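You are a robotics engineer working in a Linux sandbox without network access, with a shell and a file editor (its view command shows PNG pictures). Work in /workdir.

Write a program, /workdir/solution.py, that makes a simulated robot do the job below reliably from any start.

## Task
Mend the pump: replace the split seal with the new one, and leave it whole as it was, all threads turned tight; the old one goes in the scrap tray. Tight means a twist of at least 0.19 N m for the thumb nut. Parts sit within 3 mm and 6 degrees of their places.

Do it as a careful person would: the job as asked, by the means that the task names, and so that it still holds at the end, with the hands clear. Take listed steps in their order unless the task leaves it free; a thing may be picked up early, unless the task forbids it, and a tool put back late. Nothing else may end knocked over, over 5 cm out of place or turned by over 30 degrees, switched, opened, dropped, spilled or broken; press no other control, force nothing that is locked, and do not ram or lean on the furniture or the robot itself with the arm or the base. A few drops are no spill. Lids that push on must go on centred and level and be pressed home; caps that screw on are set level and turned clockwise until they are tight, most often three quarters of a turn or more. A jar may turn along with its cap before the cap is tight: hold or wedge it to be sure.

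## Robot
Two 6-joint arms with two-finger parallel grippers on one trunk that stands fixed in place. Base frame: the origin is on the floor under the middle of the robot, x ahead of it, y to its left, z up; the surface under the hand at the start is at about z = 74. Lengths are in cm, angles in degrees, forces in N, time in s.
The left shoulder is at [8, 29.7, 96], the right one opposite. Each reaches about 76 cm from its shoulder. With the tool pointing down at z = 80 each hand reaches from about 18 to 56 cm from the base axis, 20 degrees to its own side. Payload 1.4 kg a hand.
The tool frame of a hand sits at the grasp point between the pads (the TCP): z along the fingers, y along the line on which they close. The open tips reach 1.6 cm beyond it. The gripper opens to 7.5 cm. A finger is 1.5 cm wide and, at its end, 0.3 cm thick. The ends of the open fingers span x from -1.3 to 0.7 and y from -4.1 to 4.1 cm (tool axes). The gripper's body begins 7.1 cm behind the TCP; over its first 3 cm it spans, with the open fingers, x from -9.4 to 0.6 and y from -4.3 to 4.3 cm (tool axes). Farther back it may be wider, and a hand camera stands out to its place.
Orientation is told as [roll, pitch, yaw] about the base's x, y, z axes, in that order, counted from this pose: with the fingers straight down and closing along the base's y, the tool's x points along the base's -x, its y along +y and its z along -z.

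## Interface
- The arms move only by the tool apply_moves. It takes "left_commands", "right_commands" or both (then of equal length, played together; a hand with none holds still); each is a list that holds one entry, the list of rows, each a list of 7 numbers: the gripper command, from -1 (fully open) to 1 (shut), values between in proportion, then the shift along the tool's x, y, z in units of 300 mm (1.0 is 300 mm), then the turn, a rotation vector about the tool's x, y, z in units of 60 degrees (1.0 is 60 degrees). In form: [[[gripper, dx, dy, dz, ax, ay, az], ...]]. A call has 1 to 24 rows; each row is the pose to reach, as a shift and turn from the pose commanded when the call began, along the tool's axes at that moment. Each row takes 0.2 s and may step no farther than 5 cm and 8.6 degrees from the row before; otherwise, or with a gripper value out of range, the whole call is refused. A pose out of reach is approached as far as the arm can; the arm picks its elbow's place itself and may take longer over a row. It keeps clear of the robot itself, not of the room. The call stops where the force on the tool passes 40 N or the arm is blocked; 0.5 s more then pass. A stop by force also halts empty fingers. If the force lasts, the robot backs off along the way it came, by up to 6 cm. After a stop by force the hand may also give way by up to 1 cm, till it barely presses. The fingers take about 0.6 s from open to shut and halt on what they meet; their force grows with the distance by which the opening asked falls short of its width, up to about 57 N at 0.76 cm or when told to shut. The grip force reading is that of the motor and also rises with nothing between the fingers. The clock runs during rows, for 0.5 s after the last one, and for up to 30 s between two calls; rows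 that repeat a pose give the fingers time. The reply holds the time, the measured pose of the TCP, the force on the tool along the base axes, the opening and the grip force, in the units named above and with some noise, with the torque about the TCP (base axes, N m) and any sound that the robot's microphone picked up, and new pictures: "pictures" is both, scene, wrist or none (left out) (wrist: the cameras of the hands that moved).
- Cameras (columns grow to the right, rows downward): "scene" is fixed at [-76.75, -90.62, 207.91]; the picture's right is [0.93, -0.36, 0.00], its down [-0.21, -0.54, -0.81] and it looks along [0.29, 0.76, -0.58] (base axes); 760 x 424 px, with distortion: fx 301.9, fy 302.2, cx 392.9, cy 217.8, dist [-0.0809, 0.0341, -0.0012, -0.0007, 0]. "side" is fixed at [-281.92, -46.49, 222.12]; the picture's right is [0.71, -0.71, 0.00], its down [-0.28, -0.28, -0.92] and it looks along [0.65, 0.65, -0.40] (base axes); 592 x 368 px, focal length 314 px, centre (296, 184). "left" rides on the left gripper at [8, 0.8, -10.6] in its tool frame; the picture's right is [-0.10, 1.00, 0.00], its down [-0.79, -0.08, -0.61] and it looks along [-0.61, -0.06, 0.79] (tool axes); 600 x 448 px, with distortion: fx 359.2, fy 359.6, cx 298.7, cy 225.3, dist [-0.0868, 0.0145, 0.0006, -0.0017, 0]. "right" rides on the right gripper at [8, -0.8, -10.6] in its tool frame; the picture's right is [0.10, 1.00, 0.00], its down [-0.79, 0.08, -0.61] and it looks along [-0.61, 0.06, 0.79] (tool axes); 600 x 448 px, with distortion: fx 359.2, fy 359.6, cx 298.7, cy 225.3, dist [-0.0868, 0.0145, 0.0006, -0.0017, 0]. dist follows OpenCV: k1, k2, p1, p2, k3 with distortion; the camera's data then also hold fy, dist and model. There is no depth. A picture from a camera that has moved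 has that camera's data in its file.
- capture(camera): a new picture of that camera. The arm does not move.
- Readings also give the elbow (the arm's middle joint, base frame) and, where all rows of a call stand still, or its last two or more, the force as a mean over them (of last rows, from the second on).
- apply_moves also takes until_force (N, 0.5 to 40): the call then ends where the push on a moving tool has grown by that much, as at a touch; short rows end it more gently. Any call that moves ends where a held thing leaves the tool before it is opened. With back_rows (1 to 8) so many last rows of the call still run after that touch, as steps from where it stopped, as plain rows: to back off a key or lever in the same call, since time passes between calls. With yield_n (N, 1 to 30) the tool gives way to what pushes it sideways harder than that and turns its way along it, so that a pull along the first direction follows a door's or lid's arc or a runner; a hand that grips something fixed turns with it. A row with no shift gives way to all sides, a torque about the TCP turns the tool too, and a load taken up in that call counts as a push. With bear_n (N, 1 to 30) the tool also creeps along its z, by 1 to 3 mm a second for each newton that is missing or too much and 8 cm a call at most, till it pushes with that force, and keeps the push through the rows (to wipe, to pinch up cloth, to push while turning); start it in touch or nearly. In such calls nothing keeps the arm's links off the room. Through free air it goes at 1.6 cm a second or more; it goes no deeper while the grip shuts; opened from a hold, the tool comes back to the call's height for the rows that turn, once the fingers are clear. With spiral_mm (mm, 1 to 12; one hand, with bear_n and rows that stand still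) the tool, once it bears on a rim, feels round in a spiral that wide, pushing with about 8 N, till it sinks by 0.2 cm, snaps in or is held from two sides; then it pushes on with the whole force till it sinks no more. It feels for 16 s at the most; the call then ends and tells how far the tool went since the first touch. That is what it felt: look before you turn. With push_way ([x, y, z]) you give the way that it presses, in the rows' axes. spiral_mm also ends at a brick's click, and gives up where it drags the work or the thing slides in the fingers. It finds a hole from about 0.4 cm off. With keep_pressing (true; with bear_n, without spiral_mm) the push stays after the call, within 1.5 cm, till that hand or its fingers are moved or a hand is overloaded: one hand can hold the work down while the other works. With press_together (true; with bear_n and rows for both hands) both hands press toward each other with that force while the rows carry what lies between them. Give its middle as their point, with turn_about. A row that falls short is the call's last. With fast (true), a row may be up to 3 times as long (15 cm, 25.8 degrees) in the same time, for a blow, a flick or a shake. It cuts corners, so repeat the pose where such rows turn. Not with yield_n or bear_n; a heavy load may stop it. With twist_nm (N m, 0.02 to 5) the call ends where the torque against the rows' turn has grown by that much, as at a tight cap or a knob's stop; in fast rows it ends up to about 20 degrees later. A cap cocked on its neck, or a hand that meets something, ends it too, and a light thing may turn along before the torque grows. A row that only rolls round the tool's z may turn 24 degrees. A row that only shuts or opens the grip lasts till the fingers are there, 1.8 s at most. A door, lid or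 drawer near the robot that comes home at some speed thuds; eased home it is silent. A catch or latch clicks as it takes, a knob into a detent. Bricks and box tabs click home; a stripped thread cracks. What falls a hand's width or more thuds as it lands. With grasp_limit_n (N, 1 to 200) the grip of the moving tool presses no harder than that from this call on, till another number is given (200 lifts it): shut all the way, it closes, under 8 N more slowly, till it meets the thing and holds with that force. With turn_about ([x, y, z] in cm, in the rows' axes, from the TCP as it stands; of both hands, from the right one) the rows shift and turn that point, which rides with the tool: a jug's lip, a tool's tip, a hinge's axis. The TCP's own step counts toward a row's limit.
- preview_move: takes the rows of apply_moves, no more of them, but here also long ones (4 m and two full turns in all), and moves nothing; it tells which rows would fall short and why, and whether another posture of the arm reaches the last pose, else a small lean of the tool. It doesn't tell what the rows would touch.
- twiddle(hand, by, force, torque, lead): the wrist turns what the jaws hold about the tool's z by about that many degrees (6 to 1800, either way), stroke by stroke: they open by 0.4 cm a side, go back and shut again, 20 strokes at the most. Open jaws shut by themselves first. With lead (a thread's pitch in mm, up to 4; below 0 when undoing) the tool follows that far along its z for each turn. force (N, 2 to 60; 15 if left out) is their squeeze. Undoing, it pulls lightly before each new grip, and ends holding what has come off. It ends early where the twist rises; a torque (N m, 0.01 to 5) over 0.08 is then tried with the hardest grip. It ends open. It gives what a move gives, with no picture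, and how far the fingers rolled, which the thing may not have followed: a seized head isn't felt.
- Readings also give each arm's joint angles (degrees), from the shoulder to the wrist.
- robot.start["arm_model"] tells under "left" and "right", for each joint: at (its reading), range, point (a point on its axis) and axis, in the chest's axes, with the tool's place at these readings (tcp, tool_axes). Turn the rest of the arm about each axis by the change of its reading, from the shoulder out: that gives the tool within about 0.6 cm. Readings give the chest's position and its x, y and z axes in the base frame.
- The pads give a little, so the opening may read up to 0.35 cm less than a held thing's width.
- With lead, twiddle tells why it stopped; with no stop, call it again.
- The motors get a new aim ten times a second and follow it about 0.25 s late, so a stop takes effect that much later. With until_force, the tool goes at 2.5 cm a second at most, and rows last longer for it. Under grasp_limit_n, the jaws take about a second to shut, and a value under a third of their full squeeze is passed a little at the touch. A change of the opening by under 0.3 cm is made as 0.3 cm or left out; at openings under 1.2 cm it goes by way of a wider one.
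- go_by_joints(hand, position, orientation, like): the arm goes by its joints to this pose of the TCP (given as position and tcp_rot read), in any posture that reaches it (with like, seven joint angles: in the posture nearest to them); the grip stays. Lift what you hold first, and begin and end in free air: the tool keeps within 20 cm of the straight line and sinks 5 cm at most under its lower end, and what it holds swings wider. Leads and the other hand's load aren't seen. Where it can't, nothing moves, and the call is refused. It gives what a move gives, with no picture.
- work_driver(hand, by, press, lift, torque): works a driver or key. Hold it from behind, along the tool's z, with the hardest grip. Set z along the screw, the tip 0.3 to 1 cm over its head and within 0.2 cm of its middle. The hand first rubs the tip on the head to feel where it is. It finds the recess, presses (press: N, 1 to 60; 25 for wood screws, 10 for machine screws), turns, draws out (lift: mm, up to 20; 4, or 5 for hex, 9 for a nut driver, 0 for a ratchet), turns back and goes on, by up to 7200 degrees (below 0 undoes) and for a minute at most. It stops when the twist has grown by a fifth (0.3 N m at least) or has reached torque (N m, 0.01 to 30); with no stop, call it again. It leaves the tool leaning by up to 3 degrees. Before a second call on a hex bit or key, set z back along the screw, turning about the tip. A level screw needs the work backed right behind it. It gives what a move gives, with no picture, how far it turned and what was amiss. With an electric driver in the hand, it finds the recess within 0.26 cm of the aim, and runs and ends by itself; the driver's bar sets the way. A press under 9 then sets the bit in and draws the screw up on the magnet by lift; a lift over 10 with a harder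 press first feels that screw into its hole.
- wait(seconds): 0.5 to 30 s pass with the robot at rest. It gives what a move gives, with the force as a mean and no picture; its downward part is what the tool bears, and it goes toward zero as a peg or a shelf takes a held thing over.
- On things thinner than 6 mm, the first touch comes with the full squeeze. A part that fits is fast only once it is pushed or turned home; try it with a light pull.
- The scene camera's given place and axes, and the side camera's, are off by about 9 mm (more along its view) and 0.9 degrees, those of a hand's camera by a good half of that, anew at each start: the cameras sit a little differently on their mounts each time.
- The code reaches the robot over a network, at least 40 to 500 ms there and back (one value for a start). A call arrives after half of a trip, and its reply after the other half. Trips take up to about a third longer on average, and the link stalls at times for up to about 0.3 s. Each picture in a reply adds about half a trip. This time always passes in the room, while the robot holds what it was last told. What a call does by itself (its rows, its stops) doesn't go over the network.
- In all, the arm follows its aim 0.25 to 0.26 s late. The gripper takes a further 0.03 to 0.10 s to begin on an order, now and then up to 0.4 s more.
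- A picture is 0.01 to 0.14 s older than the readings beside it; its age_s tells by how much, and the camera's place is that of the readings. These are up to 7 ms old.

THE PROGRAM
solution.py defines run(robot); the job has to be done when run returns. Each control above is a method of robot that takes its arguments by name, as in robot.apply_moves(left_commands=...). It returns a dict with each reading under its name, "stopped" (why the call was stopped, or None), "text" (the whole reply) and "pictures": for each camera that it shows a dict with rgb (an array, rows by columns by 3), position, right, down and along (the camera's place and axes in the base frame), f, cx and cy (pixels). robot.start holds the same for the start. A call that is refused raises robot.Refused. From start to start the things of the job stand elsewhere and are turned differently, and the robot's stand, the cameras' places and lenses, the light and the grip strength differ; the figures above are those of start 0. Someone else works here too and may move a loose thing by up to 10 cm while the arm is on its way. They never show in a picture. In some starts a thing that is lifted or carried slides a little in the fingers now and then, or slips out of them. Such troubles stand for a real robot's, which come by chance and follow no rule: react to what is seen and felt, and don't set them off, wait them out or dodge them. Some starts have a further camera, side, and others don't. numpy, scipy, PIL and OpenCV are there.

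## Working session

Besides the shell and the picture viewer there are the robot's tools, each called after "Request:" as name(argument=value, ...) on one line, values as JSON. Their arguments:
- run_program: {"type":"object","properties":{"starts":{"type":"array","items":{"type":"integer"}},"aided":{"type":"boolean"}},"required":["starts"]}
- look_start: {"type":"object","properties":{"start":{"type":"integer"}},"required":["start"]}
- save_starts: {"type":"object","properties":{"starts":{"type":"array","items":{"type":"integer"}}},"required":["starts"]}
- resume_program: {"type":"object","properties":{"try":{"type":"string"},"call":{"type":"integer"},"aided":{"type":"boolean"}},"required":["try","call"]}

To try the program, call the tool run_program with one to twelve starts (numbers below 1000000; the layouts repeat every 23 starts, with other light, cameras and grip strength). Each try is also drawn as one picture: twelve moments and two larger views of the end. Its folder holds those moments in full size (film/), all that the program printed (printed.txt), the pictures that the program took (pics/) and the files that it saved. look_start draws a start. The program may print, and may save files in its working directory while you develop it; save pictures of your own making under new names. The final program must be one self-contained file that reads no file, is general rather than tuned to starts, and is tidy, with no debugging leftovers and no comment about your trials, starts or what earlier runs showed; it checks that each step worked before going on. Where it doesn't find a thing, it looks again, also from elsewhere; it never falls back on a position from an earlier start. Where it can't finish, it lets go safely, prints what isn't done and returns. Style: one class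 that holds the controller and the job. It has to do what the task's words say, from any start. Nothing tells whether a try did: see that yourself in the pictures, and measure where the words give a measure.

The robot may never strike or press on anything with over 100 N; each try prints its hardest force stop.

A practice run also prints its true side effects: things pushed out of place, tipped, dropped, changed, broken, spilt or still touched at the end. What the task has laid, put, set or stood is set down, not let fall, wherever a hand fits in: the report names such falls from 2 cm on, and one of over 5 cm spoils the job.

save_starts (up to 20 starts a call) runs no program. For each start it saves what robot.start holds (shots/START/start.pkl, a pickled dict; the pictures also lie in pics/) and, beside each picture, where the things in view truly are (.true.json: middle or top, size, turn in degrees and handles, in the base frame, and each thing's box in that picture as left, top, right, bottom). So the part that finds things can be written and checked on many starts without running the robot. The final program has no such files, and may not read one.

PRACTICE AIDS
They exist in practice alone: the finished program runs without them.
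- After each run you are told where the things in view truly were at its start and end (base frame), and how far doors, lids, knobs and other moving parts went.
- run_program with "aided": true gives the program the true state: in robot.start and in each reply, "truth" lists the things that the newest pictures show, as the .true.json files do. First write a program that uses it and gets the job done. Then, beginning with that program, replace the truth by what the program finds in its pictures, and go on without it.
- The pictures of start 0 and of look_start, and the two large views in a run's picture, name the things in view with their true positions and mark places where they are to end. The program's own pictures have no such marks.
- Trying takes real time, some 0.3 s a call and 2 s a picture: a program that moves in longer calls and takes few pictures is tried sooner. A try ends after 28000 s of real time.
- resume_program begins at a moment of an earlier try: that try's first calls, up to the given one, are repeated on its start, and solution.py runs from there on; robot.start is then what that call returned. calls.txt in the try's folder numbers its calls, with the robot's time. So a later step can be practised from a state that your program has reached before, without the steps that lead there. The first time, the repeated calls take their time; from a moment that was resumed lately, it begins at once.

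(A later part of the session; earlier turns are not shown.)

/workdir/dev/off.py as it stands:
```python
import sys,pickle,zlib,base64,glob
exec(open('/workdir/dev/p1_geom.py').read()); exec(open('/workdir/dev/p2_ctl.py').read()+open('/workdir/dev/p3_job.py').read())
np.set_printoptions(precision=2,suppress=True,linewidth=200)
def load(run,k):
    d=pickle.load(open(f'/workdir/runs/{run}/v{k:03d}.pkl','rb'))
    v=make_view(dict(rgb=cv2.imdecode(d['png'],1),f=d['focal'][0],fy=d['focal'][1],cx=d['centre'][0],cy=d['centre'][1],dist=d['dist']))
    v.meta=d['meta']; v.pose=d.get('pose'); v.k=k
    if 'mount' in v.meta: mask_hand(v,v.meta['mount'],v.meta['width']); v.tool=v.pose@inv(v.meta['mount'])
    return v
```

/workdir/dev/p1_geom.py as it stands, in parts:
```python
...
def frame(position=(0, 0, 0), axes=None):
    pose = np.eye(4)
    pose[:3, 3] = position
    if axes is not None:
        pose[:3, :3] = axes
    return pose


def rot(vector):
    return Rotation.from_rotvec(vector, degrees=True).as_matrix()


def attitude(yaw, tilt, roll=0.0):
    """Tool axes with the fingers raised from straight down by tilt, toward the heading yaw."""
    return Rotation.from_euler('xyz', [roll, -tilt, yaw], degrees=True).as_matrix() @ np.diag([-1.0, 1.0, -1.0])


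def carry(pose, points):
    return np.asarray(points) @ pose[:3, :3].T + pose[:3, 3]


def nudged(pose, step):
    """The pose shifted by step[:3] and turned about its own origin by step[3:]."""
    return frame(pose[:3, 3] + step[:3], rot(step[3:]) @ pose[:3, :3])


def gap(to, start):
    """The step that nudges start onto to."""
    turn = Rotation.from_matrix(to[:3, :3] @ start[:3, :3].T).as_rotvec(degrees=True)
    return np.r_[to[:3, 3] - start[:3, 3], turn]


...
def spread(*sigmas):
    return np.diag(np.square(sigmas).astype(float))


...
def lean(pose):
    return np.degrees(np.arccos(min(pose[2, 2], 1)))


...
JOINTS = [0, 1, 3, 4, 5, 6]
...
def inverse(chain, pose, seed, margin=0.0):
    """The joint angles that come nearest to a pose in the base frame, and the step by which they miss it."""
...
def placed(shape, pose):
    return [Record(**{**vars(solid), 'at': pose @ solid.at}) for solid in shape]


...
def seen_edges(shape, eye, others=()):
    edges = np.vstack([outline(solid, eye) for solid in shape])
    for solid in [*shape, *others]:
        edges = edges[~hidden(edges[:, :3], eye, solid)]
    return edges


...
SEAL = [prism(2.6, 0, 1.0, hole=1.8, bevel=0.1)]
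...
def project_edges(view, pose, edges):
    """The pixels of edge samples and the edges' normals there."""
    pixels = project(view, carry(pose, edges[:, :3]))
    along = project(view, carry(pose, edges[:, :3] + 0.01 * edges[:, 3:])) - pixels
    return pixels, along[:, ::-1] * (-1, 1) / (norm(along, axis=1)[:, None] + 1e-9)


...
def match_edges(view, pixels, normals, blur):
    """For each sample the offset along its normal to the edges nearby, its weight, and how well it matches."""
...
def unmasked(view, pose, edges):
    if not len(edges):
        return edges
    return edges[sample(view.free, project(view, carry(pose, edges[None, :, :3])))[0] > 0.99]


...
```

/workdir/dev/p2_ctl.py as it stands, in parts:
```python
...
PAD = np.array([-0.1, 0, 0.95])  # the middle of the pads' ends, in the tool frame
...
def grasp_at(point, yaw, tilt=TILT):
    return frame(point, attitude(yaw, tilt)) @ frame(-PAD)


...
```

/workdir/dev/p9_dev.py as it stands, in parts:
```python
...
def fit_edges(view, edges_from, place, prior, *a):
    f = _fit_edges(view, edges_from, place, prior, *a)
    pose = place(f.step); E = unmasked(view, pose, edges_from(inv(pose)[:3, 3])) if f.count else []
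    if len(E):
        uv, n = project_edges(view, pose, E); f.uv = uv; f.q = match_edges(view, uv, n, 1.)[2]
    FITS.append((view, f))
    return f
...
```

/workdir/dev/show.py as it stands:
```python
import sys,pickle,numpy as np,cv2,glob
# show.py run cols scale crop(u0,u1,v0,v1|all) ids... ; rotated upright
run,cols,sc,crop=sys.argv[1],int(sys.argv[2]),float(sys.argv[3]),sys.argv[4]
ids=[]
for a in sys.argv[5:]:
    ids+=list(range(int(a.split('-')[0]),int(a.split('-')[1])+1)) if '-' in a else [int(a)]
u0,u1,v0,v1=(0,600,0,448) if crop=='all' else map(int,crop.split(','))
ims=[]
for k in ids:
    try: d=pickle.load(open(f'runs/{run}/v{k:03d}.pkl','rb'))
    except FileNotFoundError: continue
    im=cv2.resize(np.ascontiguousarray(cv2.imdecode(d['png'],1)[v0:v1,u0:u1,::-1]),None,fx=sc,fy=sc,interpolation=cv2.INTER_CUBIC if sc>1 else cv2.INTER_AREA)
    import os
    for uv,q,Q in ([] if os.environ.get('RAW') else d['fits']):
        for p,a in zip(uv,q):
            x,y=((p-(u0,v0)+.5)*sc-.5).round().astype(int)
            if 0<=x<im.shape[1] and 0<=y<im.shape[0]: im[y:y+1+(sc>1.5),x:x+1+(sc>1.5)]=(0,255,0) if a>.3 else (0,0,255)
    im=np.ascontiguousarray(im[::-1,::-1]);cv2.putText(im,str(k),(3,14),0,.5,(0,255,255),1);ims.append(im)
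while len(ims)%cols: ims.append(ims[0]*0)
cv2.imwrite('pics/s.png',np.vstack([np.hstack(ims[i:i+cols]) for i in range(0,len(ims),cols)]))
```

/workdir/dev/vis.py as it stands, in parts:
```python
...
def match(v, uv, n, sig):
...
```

```bash
cd /workdir && cat > dev/lg.py <<'EOF'
import sys,pickle,numpy as np
np.set_printoptions(precision=2,suppress=True,linewidth=220)
start,L=pickle.load(open(f'runs/{sys.argv[1]}/log.pkl','rb'))
a,b=int(sys.argv[2]),int(sys.argv[3]); h=sys.argv[4] if len(sys.argv)>4 else 'left'
for i,(k,kw,r) in enumerate(L,1):
    if a<=i<=b and k!='capture':
        rows=np.array(kw[h+'_commands'][0])
        print(i,len(rows),rows[-1,1:]*(30,30,30,60,60,60),'q',np.array(r[h+'_joint angles'])[[0,1,3,4,5,6]],'p',r[h+'_position'],r[h+'_tcp_rot'],'F',r[h+'_contact_force'],'T',r[h+'_wrist_torque'])
EOF
python3 dev/lg.py 032_start4 195 218; python3 dev/lg.py 032_start4 240 264
```

```text
195 23 [  6.74  10.43 -13.39  40.7   -0.98 112.46] q [ 19.4  24.4  87.7  63.4  72.  -76.1] p [42.13, 16.12, 91.82] [0.0, -18.5, -96.2] F [0.7, -0.4, 2.0] T [0.07, 0.07, 0.05]
197 5 [ 2.65 -0.07  6.05 -0.13  0.51 -0.6 ] q [ 19.3  27.9  98.1  49.7  72.  -76.1] p [42.0, 16.3, 85.23] [0.0, -18.4, -96.1] F [-0.7, -0.8, 1.1] T [-0.01, 0.07, 0.02]
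199 5 [ 0.76 -0.    2.96  0.05 -0.81 -0.1 ] q [ 19.3  31.  100.9  43.9  71.9 -76.1] p [42.08, 16.22, 82.21] [-0.2, -18.6, -96.1] F [-0.3, -0.3, 0.7] T [0.08, 0.05, 0.02]
201 2 [-0.38  0.9  -0.67 -2.23  1.67  1.25] q [ 19.5  31.  101.   42.8  72.9 -76.1] p [42.52, 16.2, 82.17] [1.2, -17.8, -96.6] F [-0.9, 0.7, -0.6] T [0.02, 0.06, -0.05]
203 2 [ 0.11 -0.51 -0.04  1.02  0.83 -0.38] q [ 19.7  31.  100.9  43.4  73.6 -76. ] p [42.29, 16.36, 82.19] [0.6, -17.0, -96.5] F [-1.5, 0.8, 0.3] T [-0.06, -0.04, -0.02]
205 2 [-0.19  0.5   0.02 -1.26  0.09  0.25] q [ 20.1  31.  100.9  42.9  74.1 -75.8] p [42.44, 16.14, 82.19] [1.2, -16.7, -96.9] F [-1.3, 0.1, -1.1] T [-0.03, 0.03, -0.07]
207 2 [ 0.08 -0.47 -0.03  0.95  1.01  0.01] q [ 20.3  31.  100.9  43.5  74.6 -75.8] p [42.23, 16.26, 82.17] [0.8, -16.0, -96.9] F [-1.2, 1.3, -0.5] T [-0.07, -0.03, 0.0]
209 2 [-0.16  0.55  0.   -1.35  0.17  0.34] q [ 20.7  31.  100.8  42.6  75.3 -75.4] p [42.55, 16.05, 82.21] [1.8, -15.6, -97.1] F [-3.6, 1.5, -0.4] T [-0.06, 0.0, 0.0]
211 2 [ 0.12 -0.5  -0.03  1.03  1.15 -0.1 ] q [ 21.1  31.  100.9  42.9  76.2 -75.4] p [42.43, 16.12, 82.21] [1.7, -14.7, -97.3] F [0.2, 0.5, -0.4] T [-0.03, -0.02, -0.02]
213 2 [-0.   -0.03 -0.01 -0.05  0.69  0.05] q [ 21.3  31.  100.8  43.3  76.8 -75.1] p [42.28, 16.21, 82.2] [1.4, -14.0, -97.2] F [-0.4, 1.2, -0.9] T [-0.04, 0.02, -0.06]
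215 2 [-0.16  0.53  0.01 -1.36  0.18  0.19] q [ 21.6  31.  100.7  43.   77.5 -74.7] p [42.44, 16.15, 82.26] [2.0, -13.4, -97.2] F [-0.8, 0.9, -1.8] T [-0.04, 0.01, -0.02]
216 6 [ 0.56 -1.14  1.86  3.55  0.48 -1.05] q [ 21.7  32.9 100.6  42.9  77.4 -74.3] p [42.01, 16.18, 81.08] [0.1, -13.0, -96.4] F [-1.5, 0.3, 1.1] T [-0.01, -0.01, -0.01]
218 5 [-1.08  0.84 -2.18 -3.44 -1.    0.4 ] q [ 22.   31.5 100.3  43.1  77.5 -73.8] p [42.38, 15.87, 82.08] [1.5, -13.4, -96.5] F [0.8, 0.4, -0.4] T [-0.01, 0.0, 0.04]
241 5 [ 1.91 -0.22  6.2   0.11 -0.18 -0.81] q [ 18.7  27.6  98.7  49.4  71.9 -76.4] p [41.99, 16.66, 85.18] [0.1, -18.6, -95.8] F [0.4, 0.3, 1.4] T [0.02, 0.0, 0.0]
243 5 [ 0.94  0.1   2.92 -0.05 -0.12  0.67] q [ 18.8  30.5 101.8  43.2  71.9 -76.3] p [42.01, 16.62, 82.1] [0.1, -18.6, -95.8] F [-2.1, 0.9, 2.0] T [0.02, 0.01, -0.04]
245 2 [-0.28  0.89 -0.7  -2.33  0.77  0.38] q [ 18.9  30.5 101.9  42.5  72.3 -76.3] p [42.24, 16.52, 82.1] [0.8, -18.4, -96.2] F [-0.4, 1.0, -0.4] T [-0.05, 0.05, -0.06]
247 2 [-0.08  0.13  0.01 -0.4   0.31  0.24] q [ 19.2  30.5 101.9  41.7  72.6 -75.9] p [42.56, 16.34, 82.13] [1.7, -18.2, -96.2] F [0.4, -0.1, -0.6] T [-0.01, 0.02, -0.04]
249 2 [ 0.1  -0.51 -0.02  1.03  0.75 -0.32] q [ 19.3  30.5 101.9  42.1  72.8 -75.9] p [42.38, 16.38, 82.14] [1.3, -18.0, -96.2] F [-0.1, 0.3, -0.8] T [-0.04, -0.01, -0.04]
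251 2 [-0.16  0.49 -0.   -1.19  0.06  0.46] q [ 19.5  30.5 101.9  41.6  73.2 -75.9] p [42.55, 16.29, 82.16] [1.9, -17.7, -96.6] F [0.6, 0.3, -0.9] T [-0.02, 0.02, -0.08]
253 2 [ 0.11 -0.51 -0.01  1.1   0.94 -0.12] q [ 20.   30.5 101.9  42.2  74.1 -75.7] p [42.32, 16.31, 82.12] [1.5, -16.7, -96.7] F [0.4, 0.7, -0.6] T [-0.04, 0.02, -0.03]
255 2 [-0.14  0.51  0.01 -1.29  0.62  0.52] q [ 20.3  30.5 101.9  41.6  74.9 -75.7] p [42.56, 16.27, 82.11] [2.2, -16.1, -97.1] F [0.3, 0.8, -1.0] T [-0.03, 0.04, -0.02]
257 2 [ 0.12 -0.56 -0.06  1.05  0.93 -0.2 ] q [ 20.6  30.5 101.9  42.3  75.5 -75.2] p [42.22, 16.3, 82.13] [1.6, -15.3, -96.8] F [-0.4, 0.1, -1.0] T [-0.05, -0.05, -0.04]
259 2 [-0.13  0.57  0.01 -1.39  0.43  0.24] q [ 21.   30.5 101.8  41.6  76.5 -74.7] p [42.49, 16.26, 82.14] [2.4, -14.6, -96.7] F [-1.1, 0.8, 0.2] T [-0.06, 0.01, -0.03]
260 6 [ 0.55 -1.12  1.81  3.37  0.39 -1.29] q [ 21.1  32.2 101.8  41.7  76.4 -74.2] p [42.03, 16.36, 81.08] [0.5, -14.2, -95.9] F [-1.6, 0.7, 0.8] T [-0.04, -0.02, -0.02]
262 4 [-0.12 -0.24  0.4   0.66  0.22 -0.55] q [ 21.2  32.5 101.7  41.4  76.6 -73.7] p [42.02, 16.26, 80.89] [0.5, -14.1, -95.5] F [-0.4, 0.6, 2.3] T [-0.15, 0.1, 0.04]
264 4 [ 0.65 -1.17  1.42  2.33  0.98 -0.91] q [ 21.3  32.7 101.5  41.7  76.6 -73.5] p [41.98, 16.24, 80.85] [0.2, -14.0, -95.3] F [-0.2, 4.4, 14.3] T [-0.93, -0.16, -0.14]
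```

```bash
cd /workdir && cat > dev/an8.py <<'EOF'
exec(open('/workdir/dev/off.py').read())
start,L=pickle.load(open(f'runs/{sys.argv[1]}/log.pkl','rb'))
a,b,c=map(int,sys.argv[2:5])
st=pickle.loads(zlib.decompress(base64.b64decode(open(sorted(glob.glob(f'runs/{sys.argv[1]}/state_*.txt'))[0]).read())))
ch=st['arms']['left'].chain
def rd(r):
    roll,pitch,yaw=r['left_tcp_rot']; T=frame(r['left_position'],attitude(yaw,-pitch,roll))
    return T,inverse(ch,T,np.array(r['left_joint angles'])[JOINTS],-20)[0]
cmd,q=rd(L[a-1][2])
for i,(k,kw,r) in enumerate(L,1):
    if a<i<=c and k!='capture':
        row=np.array(kw['left_commands'][0])[-1,1:]*(30,30,30,60,60,60)
        cmd=cmd@frame(row[:3],rot(row[3:]))
        T,q=rd(r); qc=inverse(ch,cmd,q,-20)[0]
        if i>=b: print(i,'q',q,'raw-q',np.array(r['left_joint angles'])[JOINTS]-q,'cmd-q',qc-q)
EOF
python3 dev/an8.py 032_start4 218 236 264
```

```text
236 q [ 39.12  42.15  97.79  23.73  82.15 -29.89] raw-q [-0.02  0.05  0.01 -0.03  0.05 -0.01] cmd-q [ 0.14 -0.05 -0.14  0.07  0.15  0.14]
237 q [ 38.85  39.02  96.69  27.96  82.35 -29.96] raw-q [-0.05 -0.02 -0.09  0.04 -0.05 -0.04] cmd-q [-0.32 -1.11 -0.39  0.28  0.27 -0.19]
239 q [ 18.36  23.71  88.8   62.91  71.94 -77.03] raw-q [ 0.04 -0.01 -0.   -0.01 -0.04  0.03] cmd-q [ 0.13  0.76  0.62 -0.53 -0.45  0.13]
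241 q [ 18.7   27.61  98.72  49.28  71.9  -76.38] raw-q [ 0.   -0.01 -0.02  0.12 -0.   -0.02] cmd-q [ 0.06  0.71  0.43 -0.48 -0.6   0.55]
243 q [ 18.74  30.56 101.86  43.16  71.91 -76.33] raw-q [ 0.06 -0.06 -0.06  0.04 -0.01  0.03] cmd-q [ 0.05  0.73  0.39 -0.55 -0.7  -0.09]
245 q [ 18.93  30.56 101.88  42.55  72.25 -76.36] raw-q [-0.03 -0.06  0.02 -0.05  0.05  0.06] cmd-q [ 0.19 -0.12 -0.14 -0.85  0.3   0.56]
247 q [ 19.2   30.54 101.87  41.63  72.68 -75.82] raw-q [-0.   -0.04  0.03  0.07 -0.08 -0.08] cmd-q [ 0.17 -0.14 -0.1  -0.32  0.28  0.14]
249 q [ 19.28  30.51 101.85  42.11  72.79 -75.87] raw-q [ 0.02 -0.01  0.05 -0.01  0.01 -0.03] cmd-q [ 0.33 -0.13 -0.06  0.35  0.67  0.4 ]
251 q [ 19.51  30.47 101.89  41.64  73.21 -75.9 ] raw-q [-0.01  0.03  0.01 -0.04 -0.01  0.  ] cmd-q [ 0.31 -0.13 -0.09 -0.37  0.63  0.53]
253 q [ 19.99  30.54 101.81  42.18  74.12 -75.72] raw-q [ 0.01 -0.04  0.09  0.02 -0.02  0.02] cmd-q [ 0.14 -0.15 -0.09  0.35  0.38  0.42]
255 q [ 20.25  30.59 101.77  41.65  74.86 -75.74] raw-q [ 0.05 -0.09  0.13 -0.05  0.04  0.04] cmd-q [ 0.31 -0.2  -0.09 -0.32  0.61  0.65]
257 q [ 20.68  30.51 101.81  42.32  75.55 -75.22] raw-q [-0.08 -0.01  0.09 -0.02 -0.05  0.02] cmd-q [ 0.2  -0.21 -0.05  0.25  0.57  0.33]
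259 q [ 20.99  30.52 101.81  41.6   76.48 -74.68] raw-q [ 0.01 -0.02 -0.01 -0.    0.02 -0.02] cmd-q [ 0.2  -0.16 -0.16 -0.33  0.47  0.17]
260 q [ 21.06  32.24 101.7   41.78  76.43 -74.26] raw-q [ 0.04 -0.04  0.1  -0.08 -0.03  0.06] cmd-q [ 0.15  1.11  0.   -0.1  -0.02  0.26]
262 q [ 21.25  32.49 101.78  41.33  76.57 -73.67] raw-q [-0.05  0.01 -0.08  0.07  0.03 -0.03] cmd-q [ 0.36  1.53 -0.26  0.47 -0.12  0.47]
264 q [ 21.3   32.71 101.51  41.64  76.6  -73.48] raw-q [-0.   -0.01 -0.01  0.06 -0.   -0.02] cmd-q [ 0.5   2.94  1.4  -0.32  0.11  0.79]
```

```bash
cd /workdir && cat > dev/an9.py <<'EOF'
exec(open('/workdir/dev/off.py').read())
for run in ('032_start4','032_start0','032_start2','032_start9'):
    start,L=pickle.load(open(f'runs/{run}/log.pkl','rb'))
    D=[];Q=[]
    st=pickle.loads(zlib.decompress(base64.b64decode(open(sorted(glob.glob(f'runs/{run}/state_*.txt'))[0]).read())))
    ch=st['arms']['left'].chain
    for k in range(5,110,5):
        try: d=pickle.load(open(f'/workdir/runs/{run}/v{k:03d}.pkl','rb'))
        except FileNotFoundError: break
        m=d['meta']; r=L[m['call']-2][2]
        if 'left_tcp_rot' not in r: continue
        roll,pitch,yaw=r['left_tcp_rot']; T=frame(r['left_position'],attitude(yaw,-pitch,roll))
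        D.append(gap(inv(T)@m['read'],np.eye(4))); Q.append(m['angles']-inverse(ch,T,m['angles'],-20)[0])
    print(run,np.mean(D,0),np.std(D,0),'\n   q',np.mean(Q,0),np.std(Q,0)); print('  ',start['left_position'],start['left_tcp_rot'], st['arms']['left'].given_mount[:3].round(3).tolist())
print(L[3][0],L[3][2].keys()); print(L[2][0],L[2][2].keys())
EOF
python3 dev/an9.py; cat start0/pics/000_left.json
```

```text
032_start4 [-0.14  0.03  0.02 -0.05  0.06 -0.05] [0.07 0.08 0.03 0.05 0.03 0.04] 
   q [ 0.14 -0.08  0.05 -0.01  0.05  0.2 ] [0.21 0.17 0.26 0.13 0.06 0.2 ]
   [27.64, 18.64, 102.37] [-0.7, 0.2, -0.1] [[-0.097, -0.787, -0.61, 8.099], [0.995, -0.077, -0.059, 0.726], [-0.0, -0.613, 0.79, -10.671]]
032_start0 [-0.12 -0.03 -0.02  0.05  0.01 -0.03] [0.05 0.11 0.02 0.06 0.04 0.05] 
   q [ 0.03 -0.18  0.17  0.01  0.    0.04] [0.16 0.16 0.27 0.15 0.04 0.15]
   [30.67, 25.13, 102.4] [-0.3, -0.8, 0.0] [[-0.098, -0.787, -0.609, 8.102], [0.995, -0.078, -0.059, 0.784], [-0.001, -0.612, 0.791, -10.658]]
032_start2 [ 0.01  0.09  0.01 -0.07  0.02 -0.02] [0.07 0.09 0.03 0.05 0.04 0.04] 
   q [-0.01  0.18 -0.29  0.1   0.01  0.03] [0.09 0.16 0.28 0.1  0.05 0.11]
   [29.2, 16.74, 102.41] [0.5, -0.8, -0.3] [[-0.097, -0.787, -0.61, 7.875], [0.995, -0.076, -0.06, 0.681], [0.001, -0.613, 0.79, -10.645]]
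032_start9 [ 0.11  0.01  0.05 -0.05  0.07  0.03] [0.08 0.11 0.06 0.09 0.15 0.04] 
   q [-0.08  0.15 -0.05 -0.07  0.04 -0.1 ] [0.1  0.22 0.54 0.2  0.05 0.1 ]
   [25.87, 9.64, 102.44] [-0.1, -1.1, -0.2] [[-0.097, -0.786, -0.61, 7.819], [0.995, -0.077, -0.06, 0.823], [0.0, -0.613, 0.79, -10.684]]
apply_moves dict_keys(['stopped', 'time_s', 'left_position', 'left_tcp_rot', 'left_contact_force', 'left_wrist_torque', 'left_gripper_width', 'left_gripper_force', 'left_joint angles', 'left_elbow', 'right_position', 'right_tcp_rot', 'right_contact_force', 'right_wrist_torque', 'right_gripper_width', 'right_gripper_force', 'right_joint angles', 'right_elbow', "left joints allow a turn about the tool's z of", 'chest position', 'chest axes'])
capture dict_keys(['stopped', 'taken'])
{"position": [22.42, 25.97, 112.94], "right": [0.0978, 0.9952, -0.0028], "down": [0.7784, -0.0747, 0.6233], "along": [0.6202, -0.0632, -0.7819], "f": 359.2, "cx": 298.7, "cy": 225.3, "fy": 359.6, "dist": [-0.0868, 0.0145, 0.0006, -0.0017, 0], "model": "radial", "age_s": 0.031}
```

```bash
cd /workdir && cat > dev/an9.py <<'EOF'
exec(open('/workdir/dev/off.py').read())
run='032_start4'
start,L=pickle.load(open(f'runs/{run}/log.pkl','rb'))
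for k in [*range(10,22),*range(83,94),*range(100,113)]:
    d=pickle.load(open(f'/workdir/runs/{run}/v{k:03d}.pkl','rb'))
    m=d['meta']; r=L[m['call']-2][2]
    if 'left_tcp_rot' not in r: continue
    roll,pitch,yaw=r['left_tcp_rot']; T=frame(r['left_position'],attitude(yaw,-pitch,roll))
    print(k,T[:3,3],r['left_tcp_rot'],gap(m['read'],T),gap(inv(T)@m['read'],np.eye(4))[:3])
EOF
python3 dev/an9.py
```

```text
10 [44.24 20.74 89.07] [-1.3, -18.8, -109.0] [-0.1  -0.28  0.04  0.06 -0.04 -0.05] [-0.29 -0.    0.06]
11 [43.67 20.16 89.34] [3.4, -20.9, 73.9] [-0.11  0.17  0.06 -0.02  0.02  0.1 ] [-0.15  0.15 -0.  ]
12 [43.7  20.49 89.4 ] [3.7, -21.8, 73.5] [-0.09  0.12  0.04 -0.12 -0.07  0.04] [-0.09  0.12  0.01]
13 [43.69 20.61 89.55] [3.7, -22.0, 73.8] [-0.07  0.08  0.04 -0.08 -0.2  -0.  ] [-0.07  0.09 -0.01]
14 [43.65 20.53 89.61] [3.4, -21.5, 73.6] [-0.1   0.08  0.03 -0.06 -0.    0.07] [-0.05  0.12  0.  ]
15 [43.67 20.58 89.72] [3.6, -21.9, 73.7] [-0.1   0.14  0.05 -0.03  0.09  0.11] [-0.11  0.14  0.01]
16 [43.71 20.58 89.76] [3.4, -22.0, 73.5] [-0.14  0.08  0.01 -0.03  0.13  0.13] [-0.04  0.16  0.01]
17 [43.72 20.62 89.93] [3.3, -21.6, 73.8] [-0.13 -0.08  0.01 -0.01 -0.06 -0.26] [ 0.1   0.1  -0.04]
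18 [43.67 20.6  89.89] [3.5, -22.0, 73.7] [-0.1   0.12  0.02 -0.04  0.01  0.05] [-0.09  0.13  0.02]
19 [43.67 20.58 89.94] [3.5, -21.9, 73.3] [-0.1   0.09  0.06  0.01 -0.03 -0.03] [-0.07  0.12 -0.03]
20 [43.68 20.52 90.01] [3.8, -21.9, 73.3] [-0.13  0.14  0.02 -0.06  0.03  0.09] [-0.1   0.16  0.03]
21 [43.7  20.65 90.14] [3.5, -22.0, 73.1] [-0.12  0.07  0.03 -0.07  0.02 -0.02] [-0.04  0.14 -0.01]
83 [42.13 16.12 91.82] [0.0, -18.5, -96.2] [-0.04 -0.2   0.01  0.07 -0.04  0.06] [-0.19 -0.02  0.06]
84 [42.   16.3  85.23] [0.0, -18.4, -96.1] [-0.04 -0.21  0.01  0.03 -0.    0.05] [-0.21 -0.01  0.06]
85 [42.08 16.22 82.21] [-0.2, -18.6, -96.1] [-0.05 -0.21  0.01  0.09 -0.06  0.12] [-0.21 -0.03  0.06]
86 [42.52 16.2  82.17] [1.2, -17.8, -96.6] [-0.04 -0.18  0.05  0.04  0.    0.06] [-0.19 -0.02  0.01]
87 [42.29 16.36 82.19] [0.6, -17.0, -96.5] [-0.06 -0.19  0.02  0.04 -0.06  0.06] [-0.2  -0.04  0.04]
88 [42.44 16.14 82.19] [1.2, -16.7, -96.9] [-0.05 -0.19  0.03  0.07 -0.06  0.09] [-0.2  -0.03  0.03]
89 [42.23 16.26 82.17] [0.8, -16.0, -96.9] [-0.05 -0.2   0.04  0.03 -0.04  0.05] [-0.21 -0.02  0.02]
90 [42.55 16.05 82.21] [1.8, -15.6, -97.1] [-0.04 -0.21  0.    0.1  -0.03  0.02] [-0.21 -0.02  0.05]
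91 [42.43 16.12 82.21] [1.7, -14.7, -97.3] [-0.04 -0.18  0.01  0.1  -0.01  0.02] [-0.18 -0.02  0.04]
92 [42.28 16.21 82.2 ] [1.4, -14.0, -97.2] [-0.05 -0.19  0.01  0.04 -0.05  0.07] [-0.19 -0.03  0.03]
93 [42.01 16.18 81.08] [0.1, -13.0, -96.4] [-0.05 -0.19  0.01  0.04  0.01  0.01] [-0.19 -0.03  0.04]
100 [39.38  2.63 76.38] [1.6, -17.8, -70.5] [ 0.01 -0.16  0.04  0.11 -0.04  0.1 ] [-0.16 -0.05  0.01]
101 [39.59  2.9  78.9 ] [1.8, -17.9, -70.2] [ 0.03 -0.15  0.03  0.06  0.03  0.05] [-0.16 -0.02  0.02]
102 [42.21 16.85 91.8 ] [0.5, -18.6, -96.2] [-0.06 -0.2   0.03  0.06 -0.    0.05] [-0.21 -0.03  0.04]
103 [41.99 16.66 85.18] [0.1, -18.6, -95.8] [-0.06 -0.19  0.04  0.11  0.01  0.05] [-0.19 -0.04  0.03]
104 [42.01 16.62 82.1 ] [0.1, -18.6, -95.8] [-0.02 -0.18  0.04  0.1  -0.03  0.08] [-0.19 -0.01  0.02]
105 [42.24 16.52 82.1 ] [0.8, -18.4, -96.2] [-0.05 -0.2   0.03  0.04 -0.03  0.09] [-0.2  -0.02  0.03]
106 [42.56 16.34 82.13] [1.7, -18.2, -96.2] [-0.05 -0.16  0.01  0.04 -0.01  0.03] [-0.16 -0.03  0.04]
107 [42.38 16.38 82.14] [1.3, -18.0, -96.2] [-0.07 -0.17  0.02  0.03  0.    0.04] [-0.18 -0.05  0.03]
108 [42.55 16.29 82.16] [1.9, -17.7, -96.6] [-0.05 -0.21 -0.    0.07  0.    0.07] [-0.2  -0.02  0.07]
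109 [42.32 16.31 82.12] [1.5, -16.7, -96.7] [-0.05 -0.21  0.02  0.08 -0.05  0.03] [-0.21 -0.03  0.04]
110 [42.56 16.27 82.11] [2.2, -16.1, -97.1] [-0.09 -0.2   0.05  0.06 -0.07  0.06] [-0.21 -0.07  0.01]
111 [42.22 16.3  82.13] [1.6, -15.3, -96.8] [-0.02 -0.19  0.01  0.   -0.05  0.1 ] [-0.18  0.    0.04]
112 [42.03 16.36 81.08] [0.5, -14.2, -95.9] [-0.04 -0.2   0.02  0.06 -0.05  0.05] [-0.21 -0.02  0.03]
```

```bash
cd /workdir && cat > dev/acc.py <<'EOF'
exec(open('/workdir/dev/off.py').read())
import re
# acc.py run name : held-fit minus truth
for run in sys.argv[2:]:
    on=False; print(run)
    for l in open(f'runs/{run}/log.txt'):
        if l.startswith('>>'): on=sys.argv[1] in l and '-> pump' in l and 'hand' in l
        w=l.split()
        if on and w and w[0]=='held':
            x=np.array(w[1:8],float); k=int([a for a in w if re.match(r'v\d+',a)][0][1:])
            t=pickle.load(open(f'runs/{run}/v{k:03d}.pkl','rb'))['meta']['truth']
            b=[a for a in t if a['name']=='valve block']; s=[a for a in t if sys.argv[1] in a['name']]
            if not b or not s or x[2]>18 or abs(x[1])>6: continue
            b=b[0]; B=frame((*b['centre'][:2],74.8),rot((0,0,b['yaw']+90)))
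            c=carry(frame(x[:3],rot(x[3:6])),(0,0,.5)); tc=carry(inv(B),s[0]['centre'])
            print('  ',k,'true',tc,s[0]['tilt'],'vis-true',c-tc,'lean %.0f'%lean(frame((0,0,0),rot(x[3:6]))),s[0]['size'])
EOF
python3 dev/acc.py 'new seal' 032_start0 032_start2 032_start4
```

```text
032_start0
   82 true [-0.43 -0.13 15.6 ] 1 vis-true [0.06 0.03 0.31] lean 1 [5.2, 5.2, 1.0]
   83 true [-0.08  0.11  9.2 ] 1 vis-true [-0.01  0.12  0.22] lean 1 [5.2, 5.2, 1.0]
   84 true [-0.08  0.11  6.1 ] 0 vis-true [-0.01 -0.05  0.4 ] lean 1 [5.2, 5.2, 1.0]
   85 true [ 0.  -0.   6.2] 0 vis-true [-0.03 -0.12  0.38] lean 1 [5.2, 5.2, 1.0]
   86 true [0.13 0.18 6.2 ] 0 vis-true [ 0.03 -0.22  0.38] lean 1 [5.2, 5.2, 1.0]
   87 true [0.21 0.07 6.2 ] 1 vis-true [ 0.03 -0.19  0.4 ] lean 1 [5.2, 5.2, 1.0]
   88 true [0.31 0.05 6.2 ] 1 vis-true [ 0.04 -0.15  0.43] lean 1 [5.2, 5.2, 1.0]
   89 true [-0.1   0.02  5.3 ] 1 vis-true [ 0.04 -0.16  0.44] lean 2 [5.2, 5.2, 1.0]
   90 true [-0.1   0.02  5.3 ] 1 vis-true [ 0.05 -0.17  0.44] lean 3 [5.2, 5.2, 1.0]
   91 true [-0.1   0.02  5.2 ] 5 vis-true [ 0.05 -0.2   0.33] lean 6 [5.2, 5.2, 1.0]
   92 true [-0.11 -0.08  5.3 ] 8 vis-true [ 0.1  -0.    0.39] lean 9 [5.2, 5.2, 1.0]
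   93 true [-0.11 -0.08  5.3 ] 8 vis-true [ 0.06 -0.21  0.36] lean 9 [5.2, 5.2, 1.0]
   94 true [-0.13 -0.18  5.3 ] 7 vis-true [ 0.06 -0.2   0.36] lean 8 [5.2, 5.2, 1.0]
   95 true [-0.13 -0.18  5.3 ] 8 vis-true [ 0.06 -0.21  0.36] lean 9 [5.2, 5.2, 1.0]
   96 true [-0.13 -0.18  5.3 ] 9 vis-true [ 0.06 -0.23  0.38] lean 10 [5.2, 5.2, 1.0]
   98 true [ 0.46 -0.28 16.9 ] 10 vis-true [0.05 0.05 0.29] lean 11 [5.2, 5.2, 1.0]
   113 true [-0.2   0.03 16.2 ] 0 vis-true [0.06 0.06 0.28] lean 0 [5.2, 5.2, 1.0]
   114 true [-0.02 -0.1   9.4 ] 0 vis-true [0.08 0.13 0.31] lean 1 [5.2, 5.2, 1.0]
   115 true [-0.02 -0.1   6.1 ] 0 vis-true [-0.01 -0.03  0.36] lean 1 [5.2, 5.2, 1.0]
   116 true [ 0.4  -0.06  6.  ] 1 vis-true [-0.02 -0.15  0.45] lean 2 [5.2, 5.2, 1.0]
   117 true [0.11 0.08 5.9 ] 1 vis-true [ 0.06 -0.2   0.42] lean 2 [5.2, 5.2, 1.0]
   118 true [ 0.3  -0.05  5.9 ] 1 vis-true [ 0.   -0.16  0.42] lean 2 [5.2, 5.2, 1.0]
   119 true [-0.1   0.02  5.3 ] 2 vis-true [ 0.07 -0.16  0.38] lean 3 [5.2, 5.2, 1.0]
   120 true [-0.1   0.02  5.3 ] 2 vis-true [ 0.06 -0.22  0.34] lean 3 [5.2, 5.2, 1.0]
   121 true [-0.1   0.02  4.9 ] 2 vis-true [ 0.03 -0.    0.36] lean 3 [5.2, 5.2, 1.0]
032_start2
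   101 true [ 0.21  0.09 15.7 ] 0 vis-true [0.06 0.06 0.29] lean 0 [5.2, 5.2, 1.0]
   102 true [0.11 0.09 9.4 ] 0 vis-true [-0.    0.05  0.14] lean 0 [5.2, 5.2, 1.0]
   103 true [ 0.09 -0.11  6.3 ] 0 vis-true [0.05 0.08 0.17] lean 0 [5.2, 5.2, 1.0]
   104 true [ 0.28 -0.32  6.5 ] 1 vis-true [0.02 0.16 0.14] lean 0 [5.2, 5.2, 1.0]
   105 true [-0.01 -0.2   5.3 ] 7 vis-true [0.08 0.07 0.05] lean 8 [5.2, 5.2, 1.0]
032_start4
   83 true [ 0.01 -0.7  15.8 ] 1 vis-true [0.06 0.17 0.31] lean 0 [5.2, 5.2, 1.0]
   84 true [-0.19 -0.6   9.2 ] 1 vis-true [0.05 0.26 0.33] lean 0 [5.2, 5.2, 1.0]
   85 true [-0.09 -0.6   6.2 ] 1 vis-true [0.01 0.23 0.34] lean 1 [5.2, 5.2, 1.0]
   86 true [ 0.41 -0.39  6.2 ] 1 vis-true [0.05 0.03 0.36] lean 2 [5.2, 5.2, 1.0]
   87 true [ 0.21 -0.3   6.2 ] 1 vis-true [0.01 0.08 0.35] lean 3 [5.2, 5.2, 1.0]
   88 true [ 0.41 -0.49  6.2 ] 2 vis-true [-0.03  0.08  0.34] lean 3 [5.2, 5.2, 1.0]
   89 true [ 0.21 -0.4   6.2 ] 2 vis-true [-0.05  0.09  0.34] lean 4 [5.2, 5.2, 1.0]
   90 true [ 0.51 -0.59  6.2 ] 3 vis-true [-0.01  0.07  0.37] lean 4 [5.2, 5.2, 1.0]
   91 true [ 0.41 -0.49  6.2 ] 4 vis-true [-0.02  0.06  0.38] lean 5 [5.2, 5.2, 1.0]
   92 true [ 0.21 -0.4   6.2 ] 4 vis-true [0.04 0.05 0.4 ] lean 5 [5.2, 5.2, 1.0]
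   93 true [-0.09 -0.4   5.1 ] 14 vis-true [ 0.05 -0.11  0.27] lean 15 [5.2, 5.2, 1.0]
   95 true [ 0.12 -0.9  17.  ] 14 vis-true [0.06 0.03 0.37] lean 14 [5.2, 5.2, 1.0]
   102 true [ 0.1  0.  16. ] 1 vis-true [0.01 0.06 0.24] lean 1 [5.2, 5.2, 1.0]
   103 true [-0.1 -0.   9.4] 0 vis-true [0.02 0.07 0.19] lean 0 [5.2, 5.2, 1.0]
   104 true [-0.1 -0.   6.3] 0 vis-true [ 0.06 -0.02  0.25] lean 1 [5.2, 5.2, 1.0]
   105 true [ 0.2 -0.1  6.3] 1 vis-true [-0.04 -0.04  0.27] lean 1 [5.2, 5.2, 1.0]
   106 true [ 0.51 -0.29  6.3 ] 2 vis-true [-0.   -0.02  0.27] lean 2 [5.2, 5.2, 1.0]
   107 true [ 0.31 -0.29  6.3 ] 1 vis-true [ 0.01 -0.02  0.3 ] lean 2 [5.2, 5.2, 1.0]
   108 true [ 0.51 -0.29  6.3 ] 2 vis-true [-0.   -0.14  0.29] lean 3 [5.2, 5.2, 1.0]
   109 true [ 0.31 -0.29  6.3 ] 2 vis-true [-0.03 -0.14  0.28] lean 3 [5.2, 5.2, 1.0]
   110 true [ 0.51 -0.29  6.3 ] 3 vis-true [ 0.   -0.17  0.29] lean 4 [5.2, 5.2, 1.0]
   111 true [ 0.21 -0.3   6.3 ] 3 vis-true [-0.02 -0.14  0.28] lean 4 [5.2, 5.2, 1.0]
   112 true [ 0.  -0.2  5.3] 7 vis-true [-0.05 -0.14  0.29] lean 8 [5.2, 5.2, 1.0]
   113 true [ 0.  -0.2  5.2] 10 vis-true [-0.   -0.09  0.41] lean 11 [5.2, 5.2, 1.0]
   114 true [ 0.  -0.2  5.2] 10 vis-true [-0.01 -0.18  0.31] lean 11 [5.2, 5.2, 1.0]
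```

```bash
cd /workdir && python3 dev/show.py 032_start2 2 2.2 170,430,130,340 104 105 106 109
```

```text
(no output)
```

View /workdir/pics/s.png

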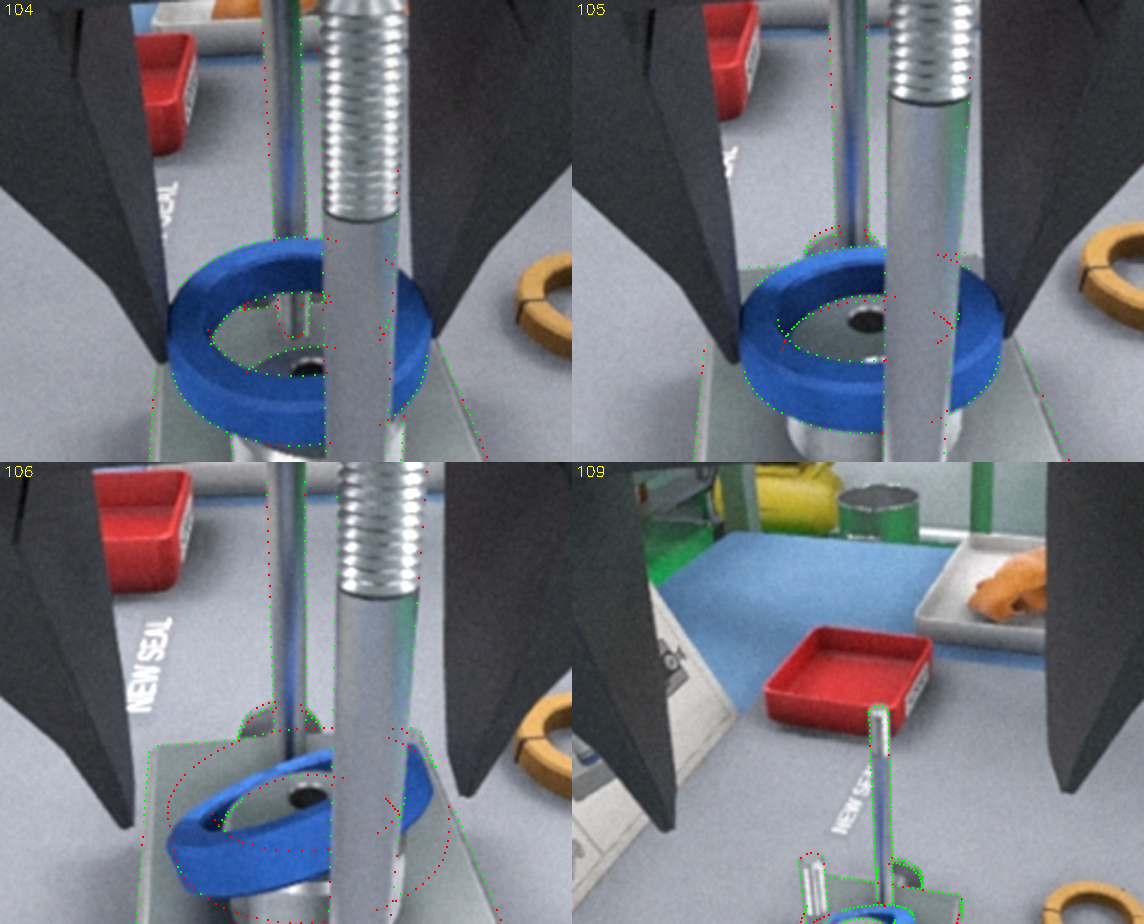

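```bash
cd /workdir && python3 dev/show.py 032_start0 2 1.9 130,430,100,400 83 84 88 89
```

```text
(no output)
```

View /workdir/pics/s.png

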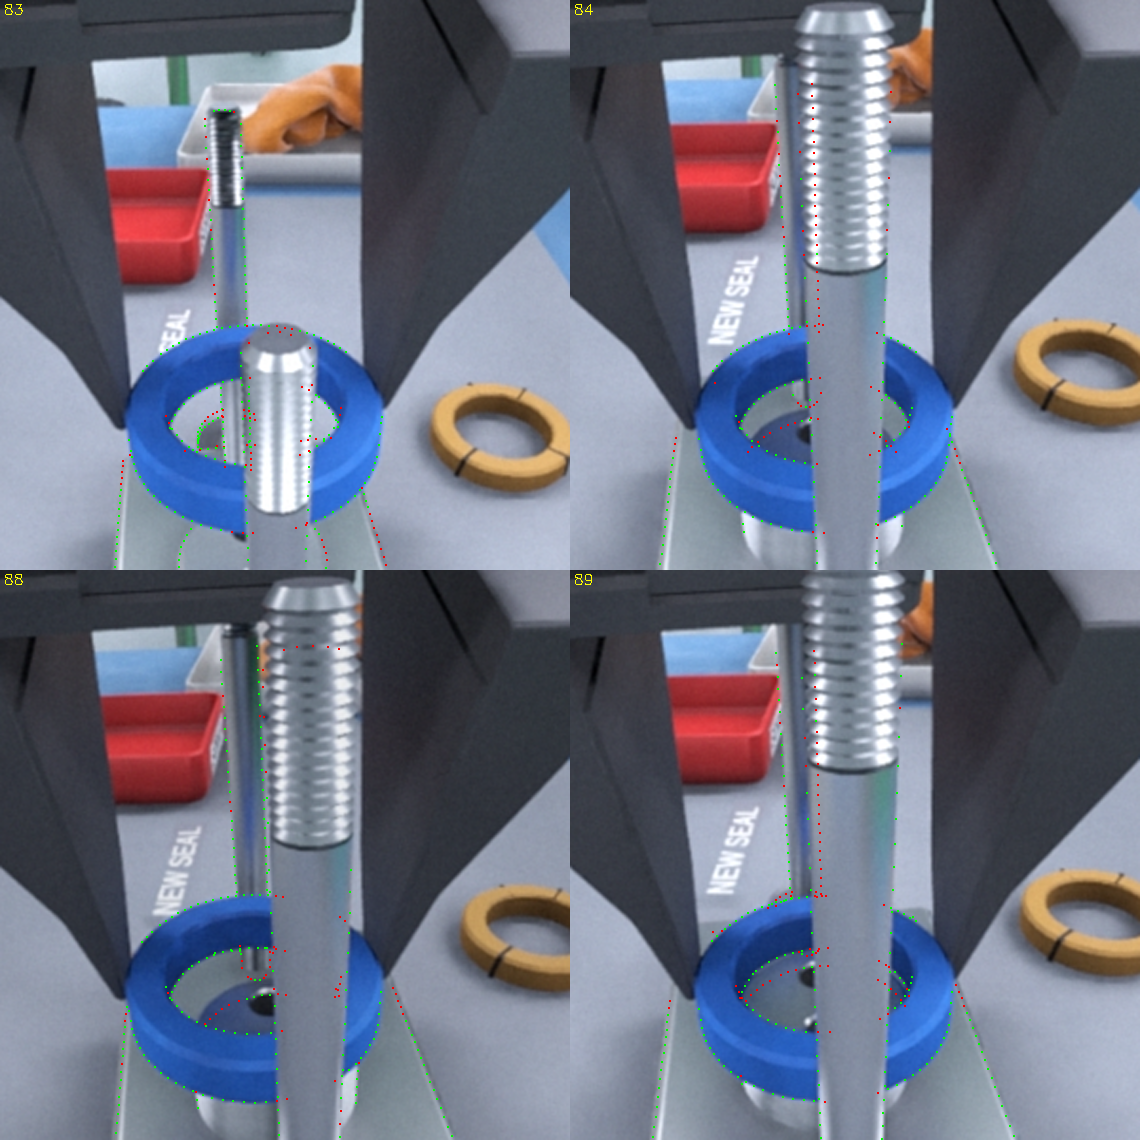

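```bash
cd /workdir && cat > dev/an10.py <<'EOF'
exec(open('/workdir/dev/off.py').read())
def fitring(v,sx,sy,G):
    shape=placed(SEAL,np.diag([sx,sy,1,1])); M=v.meta['mount']
    for _ in range(2):
        f=fit_edges(v,lambda eye:seen_edges(shape,eye),lambda s:inv(M)@nudged(G,s),spread(.2,.2,.2,3,3,.1))
        G=nudged(G,f.step)
    E=unmasked(v,inv(M)@G,seen_edges(shape,carry(inv(G),M[:3,3]))); uv,n=project_edges(v,inv(M)@G,E); o,w,q=match_edges(v,uv,n,1.)
    return G,f.quality,np.sqrt((w*o*o).sum()/w.sum())
for run,k0,k1 in (('032_start0',80,81),('032_start2',99,100),('032_start4',100,101)):
    G0=inv(grasp_at((.4,0,1.),0))
    for k,sx,sy in ((k0,1,1),(k1,1,1),(k1,1,.94),(k1,1.02,.98),(k1,1.04,.96),(k1,1.06,.94)):
        v=load(run,k); G,q,rms=fitring(v,sx,sy,G0); H=inv(G)
        print(run,k,sx,sy,'pad in ring',carry(H,PAD),'tilt %.1f q %.2f rms %.2f'%(lean(H@np.diag([-1,1,-1,1])),q,rms),v.meta['width'])
EOF
python3 dev/an10.py
```

```text
032_start0 80 1 1 pad in ring [ 0.61 -0.24  0.96] tilt 20.0 q 0.84 rms 0.28 7.34
032_start0 81 1 1 pad in ring [0.15 0.05 1.54] tilt 17.7 q 0.82 rms 0.49 4.87
032_start0 81 1 0.94 pad in ring [0.58 0.   1.13] tilt 19.8 q 0.89 rms 0.30 4.87
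032_start0 81 1.02 0.98 pad in ring [0.25 0.03 1.42] tilt 19.2 q 0.90 rms 0.27 4.87
032_start0 81 1.04 0.96 pad in ring [0.34 0.02 1.31] tilt 20.7 q 0.90 rms 0.27 4.87
032_start0 81 1.06 0.94 pad in ring [ 0.44 -0.    1.21] tilt 22.1 q 0.81 rms 0.49 4.87
032_start2 99 1 1 pad in ring [0.2  0.21 0.97] tilt 19.8 q 0.87 rms 0.20 7.33
032_start2 100 1 1 pad in ring [-0.21  0.07  1.37] tilt 18.0 q 0.85 rms 0.39 4.85
032_start2 100 1 0.94 pad in ring [0.26 0.02 0.96] tilt 19.7 q 0.90 rms 0.28 4.85
032_start2 100 1.02 0.98 pad in ring [-0.1   0.06  1.26] tilt 19.3 q 0.91 rms 0.20 4.85
032_start2 100 1.04 0.96 pad in ring [0.   0.04 1.15] tilt 20.6 q 0.91 rms 0.24 4.85
032_start2 100 1.06 0.94 pad in ring [0.13 0.02 1.03] tilt 21.9 q 0.83 rms 0.45 4.85
032_start4 100 1 1 pad in ring [ 0.37 -0.13  1.02] tilt 20.6 q 0.85 rms 0.23 7.35
032_start4 101 1 1 pad in ring [-0.1   0.02  1.46] tilt 18.3 q 0.84 rms 0.44 4.87
032_start4 101 1 0.94 pad in ring [0.35 0.01 1.08] tilt 20.1 q 0.88 rms 0.32 4.87
032_start4 101 1.02 0.98 pad in ring [0.   0.01 1.35] tilt 19.7 q 0.90 rms 0.23 4.87
032_start4 101 1.04 0.96 pad in ring [0.11 0.01 1.25] tilt 20.9 q 0.89 rms 0.26 4.87
032_start4 101 1.06 0.94 pad in ring [0.22 0.01 1.15] tilt 22.2 q 0.81 rms 0.50 4.87
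```

```bash
cd /workdir && grep -n "old seal: pump" -A14 runs/032_start0/log.txt | cut -c1-150 | head -30; grep -n "old seal: pump" -A3 runs/032_start2/log.txt | cut -c1-150;  python3 dev/show.py 032_start2 3 1.0 100,500,0,448 117-122
```

```text
66:>> old seal: pump -> board call 131 t 265.3 left
67-    old seal 0 0 3.21 -0.27 0.03 0 0.55 Fz 1.3 w 6.41 v58 r0.51/409
68-    lead 1 0.71 Fz -7.2 w 5.1 v59 r0.53/393
69-    held -0.08 0.02 3.63 -0.22 0.19 -90.79 0.45 Fz -7.2 w 5.1 v60 r0.50/286
70-    lead 1.5 1.19 Fz -8.3 w 5.1 v60 r0.50/286
71-    held -0.09 0.15 3.68 -0.31 0.46 -90.81 0.5 Fz -8.3 w 5.1 v61 r0.54/292
72-    lead 2 1.61 Fz -7.0 w 5.1 v61 r0.54/292
73-    held -0.09 0.16 3.73 -0.19 0.94 -90.77 0.49 Fz -7.0 w 5.1 v62 r0.55/289
74-    lead 2.5 1.81 Fz -8.6 w 5.1 v62 r0.55/289
75-    held -0.08 0.13 4.01 -0.49 1.49 -90.59 0.63 Fz -8.6 w 5.1 v63 r0.57/287
76-    lead 3 1.9 Fz -7.9 w 5.1 v63 r0.57/287
77-    held -0.09 0.14 4.4 -0.48 1.78 -91.2 0.64 Fz -7.9 w 5.1 v64 r0.58/284
78-    old seal -0.06 0.12 4.24 -0.76 1.15 -91.22 0.68 Fz -1.4 w 6.19 v65 r0.54/309
79-    lead 1 0.78 Fz -6.6 w 5.1 v66 r0.55/283
80-    held -0.07 0.09 4.51 -0.43 1.41 -90.47 0.63 Fz -6.6 w 5.1 v67 r0.54/265
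82:>> old seal: pump -> board call 151 t 316.1 left
83-    old seal -0.01 -0.04 3.19 -0.25 -0.65 0 0.57 Fz 2.1 w 6.4 v68 r0.55/458
84-    lead 1 0.91 Fz -7.7 w 5.12 v69 r0.55/420
85-    held -0.04 -0.16 3.45 8.02 8.55 -89.74 0.58 Fz -7.7 w 5.12 v70 r0.53/312
```

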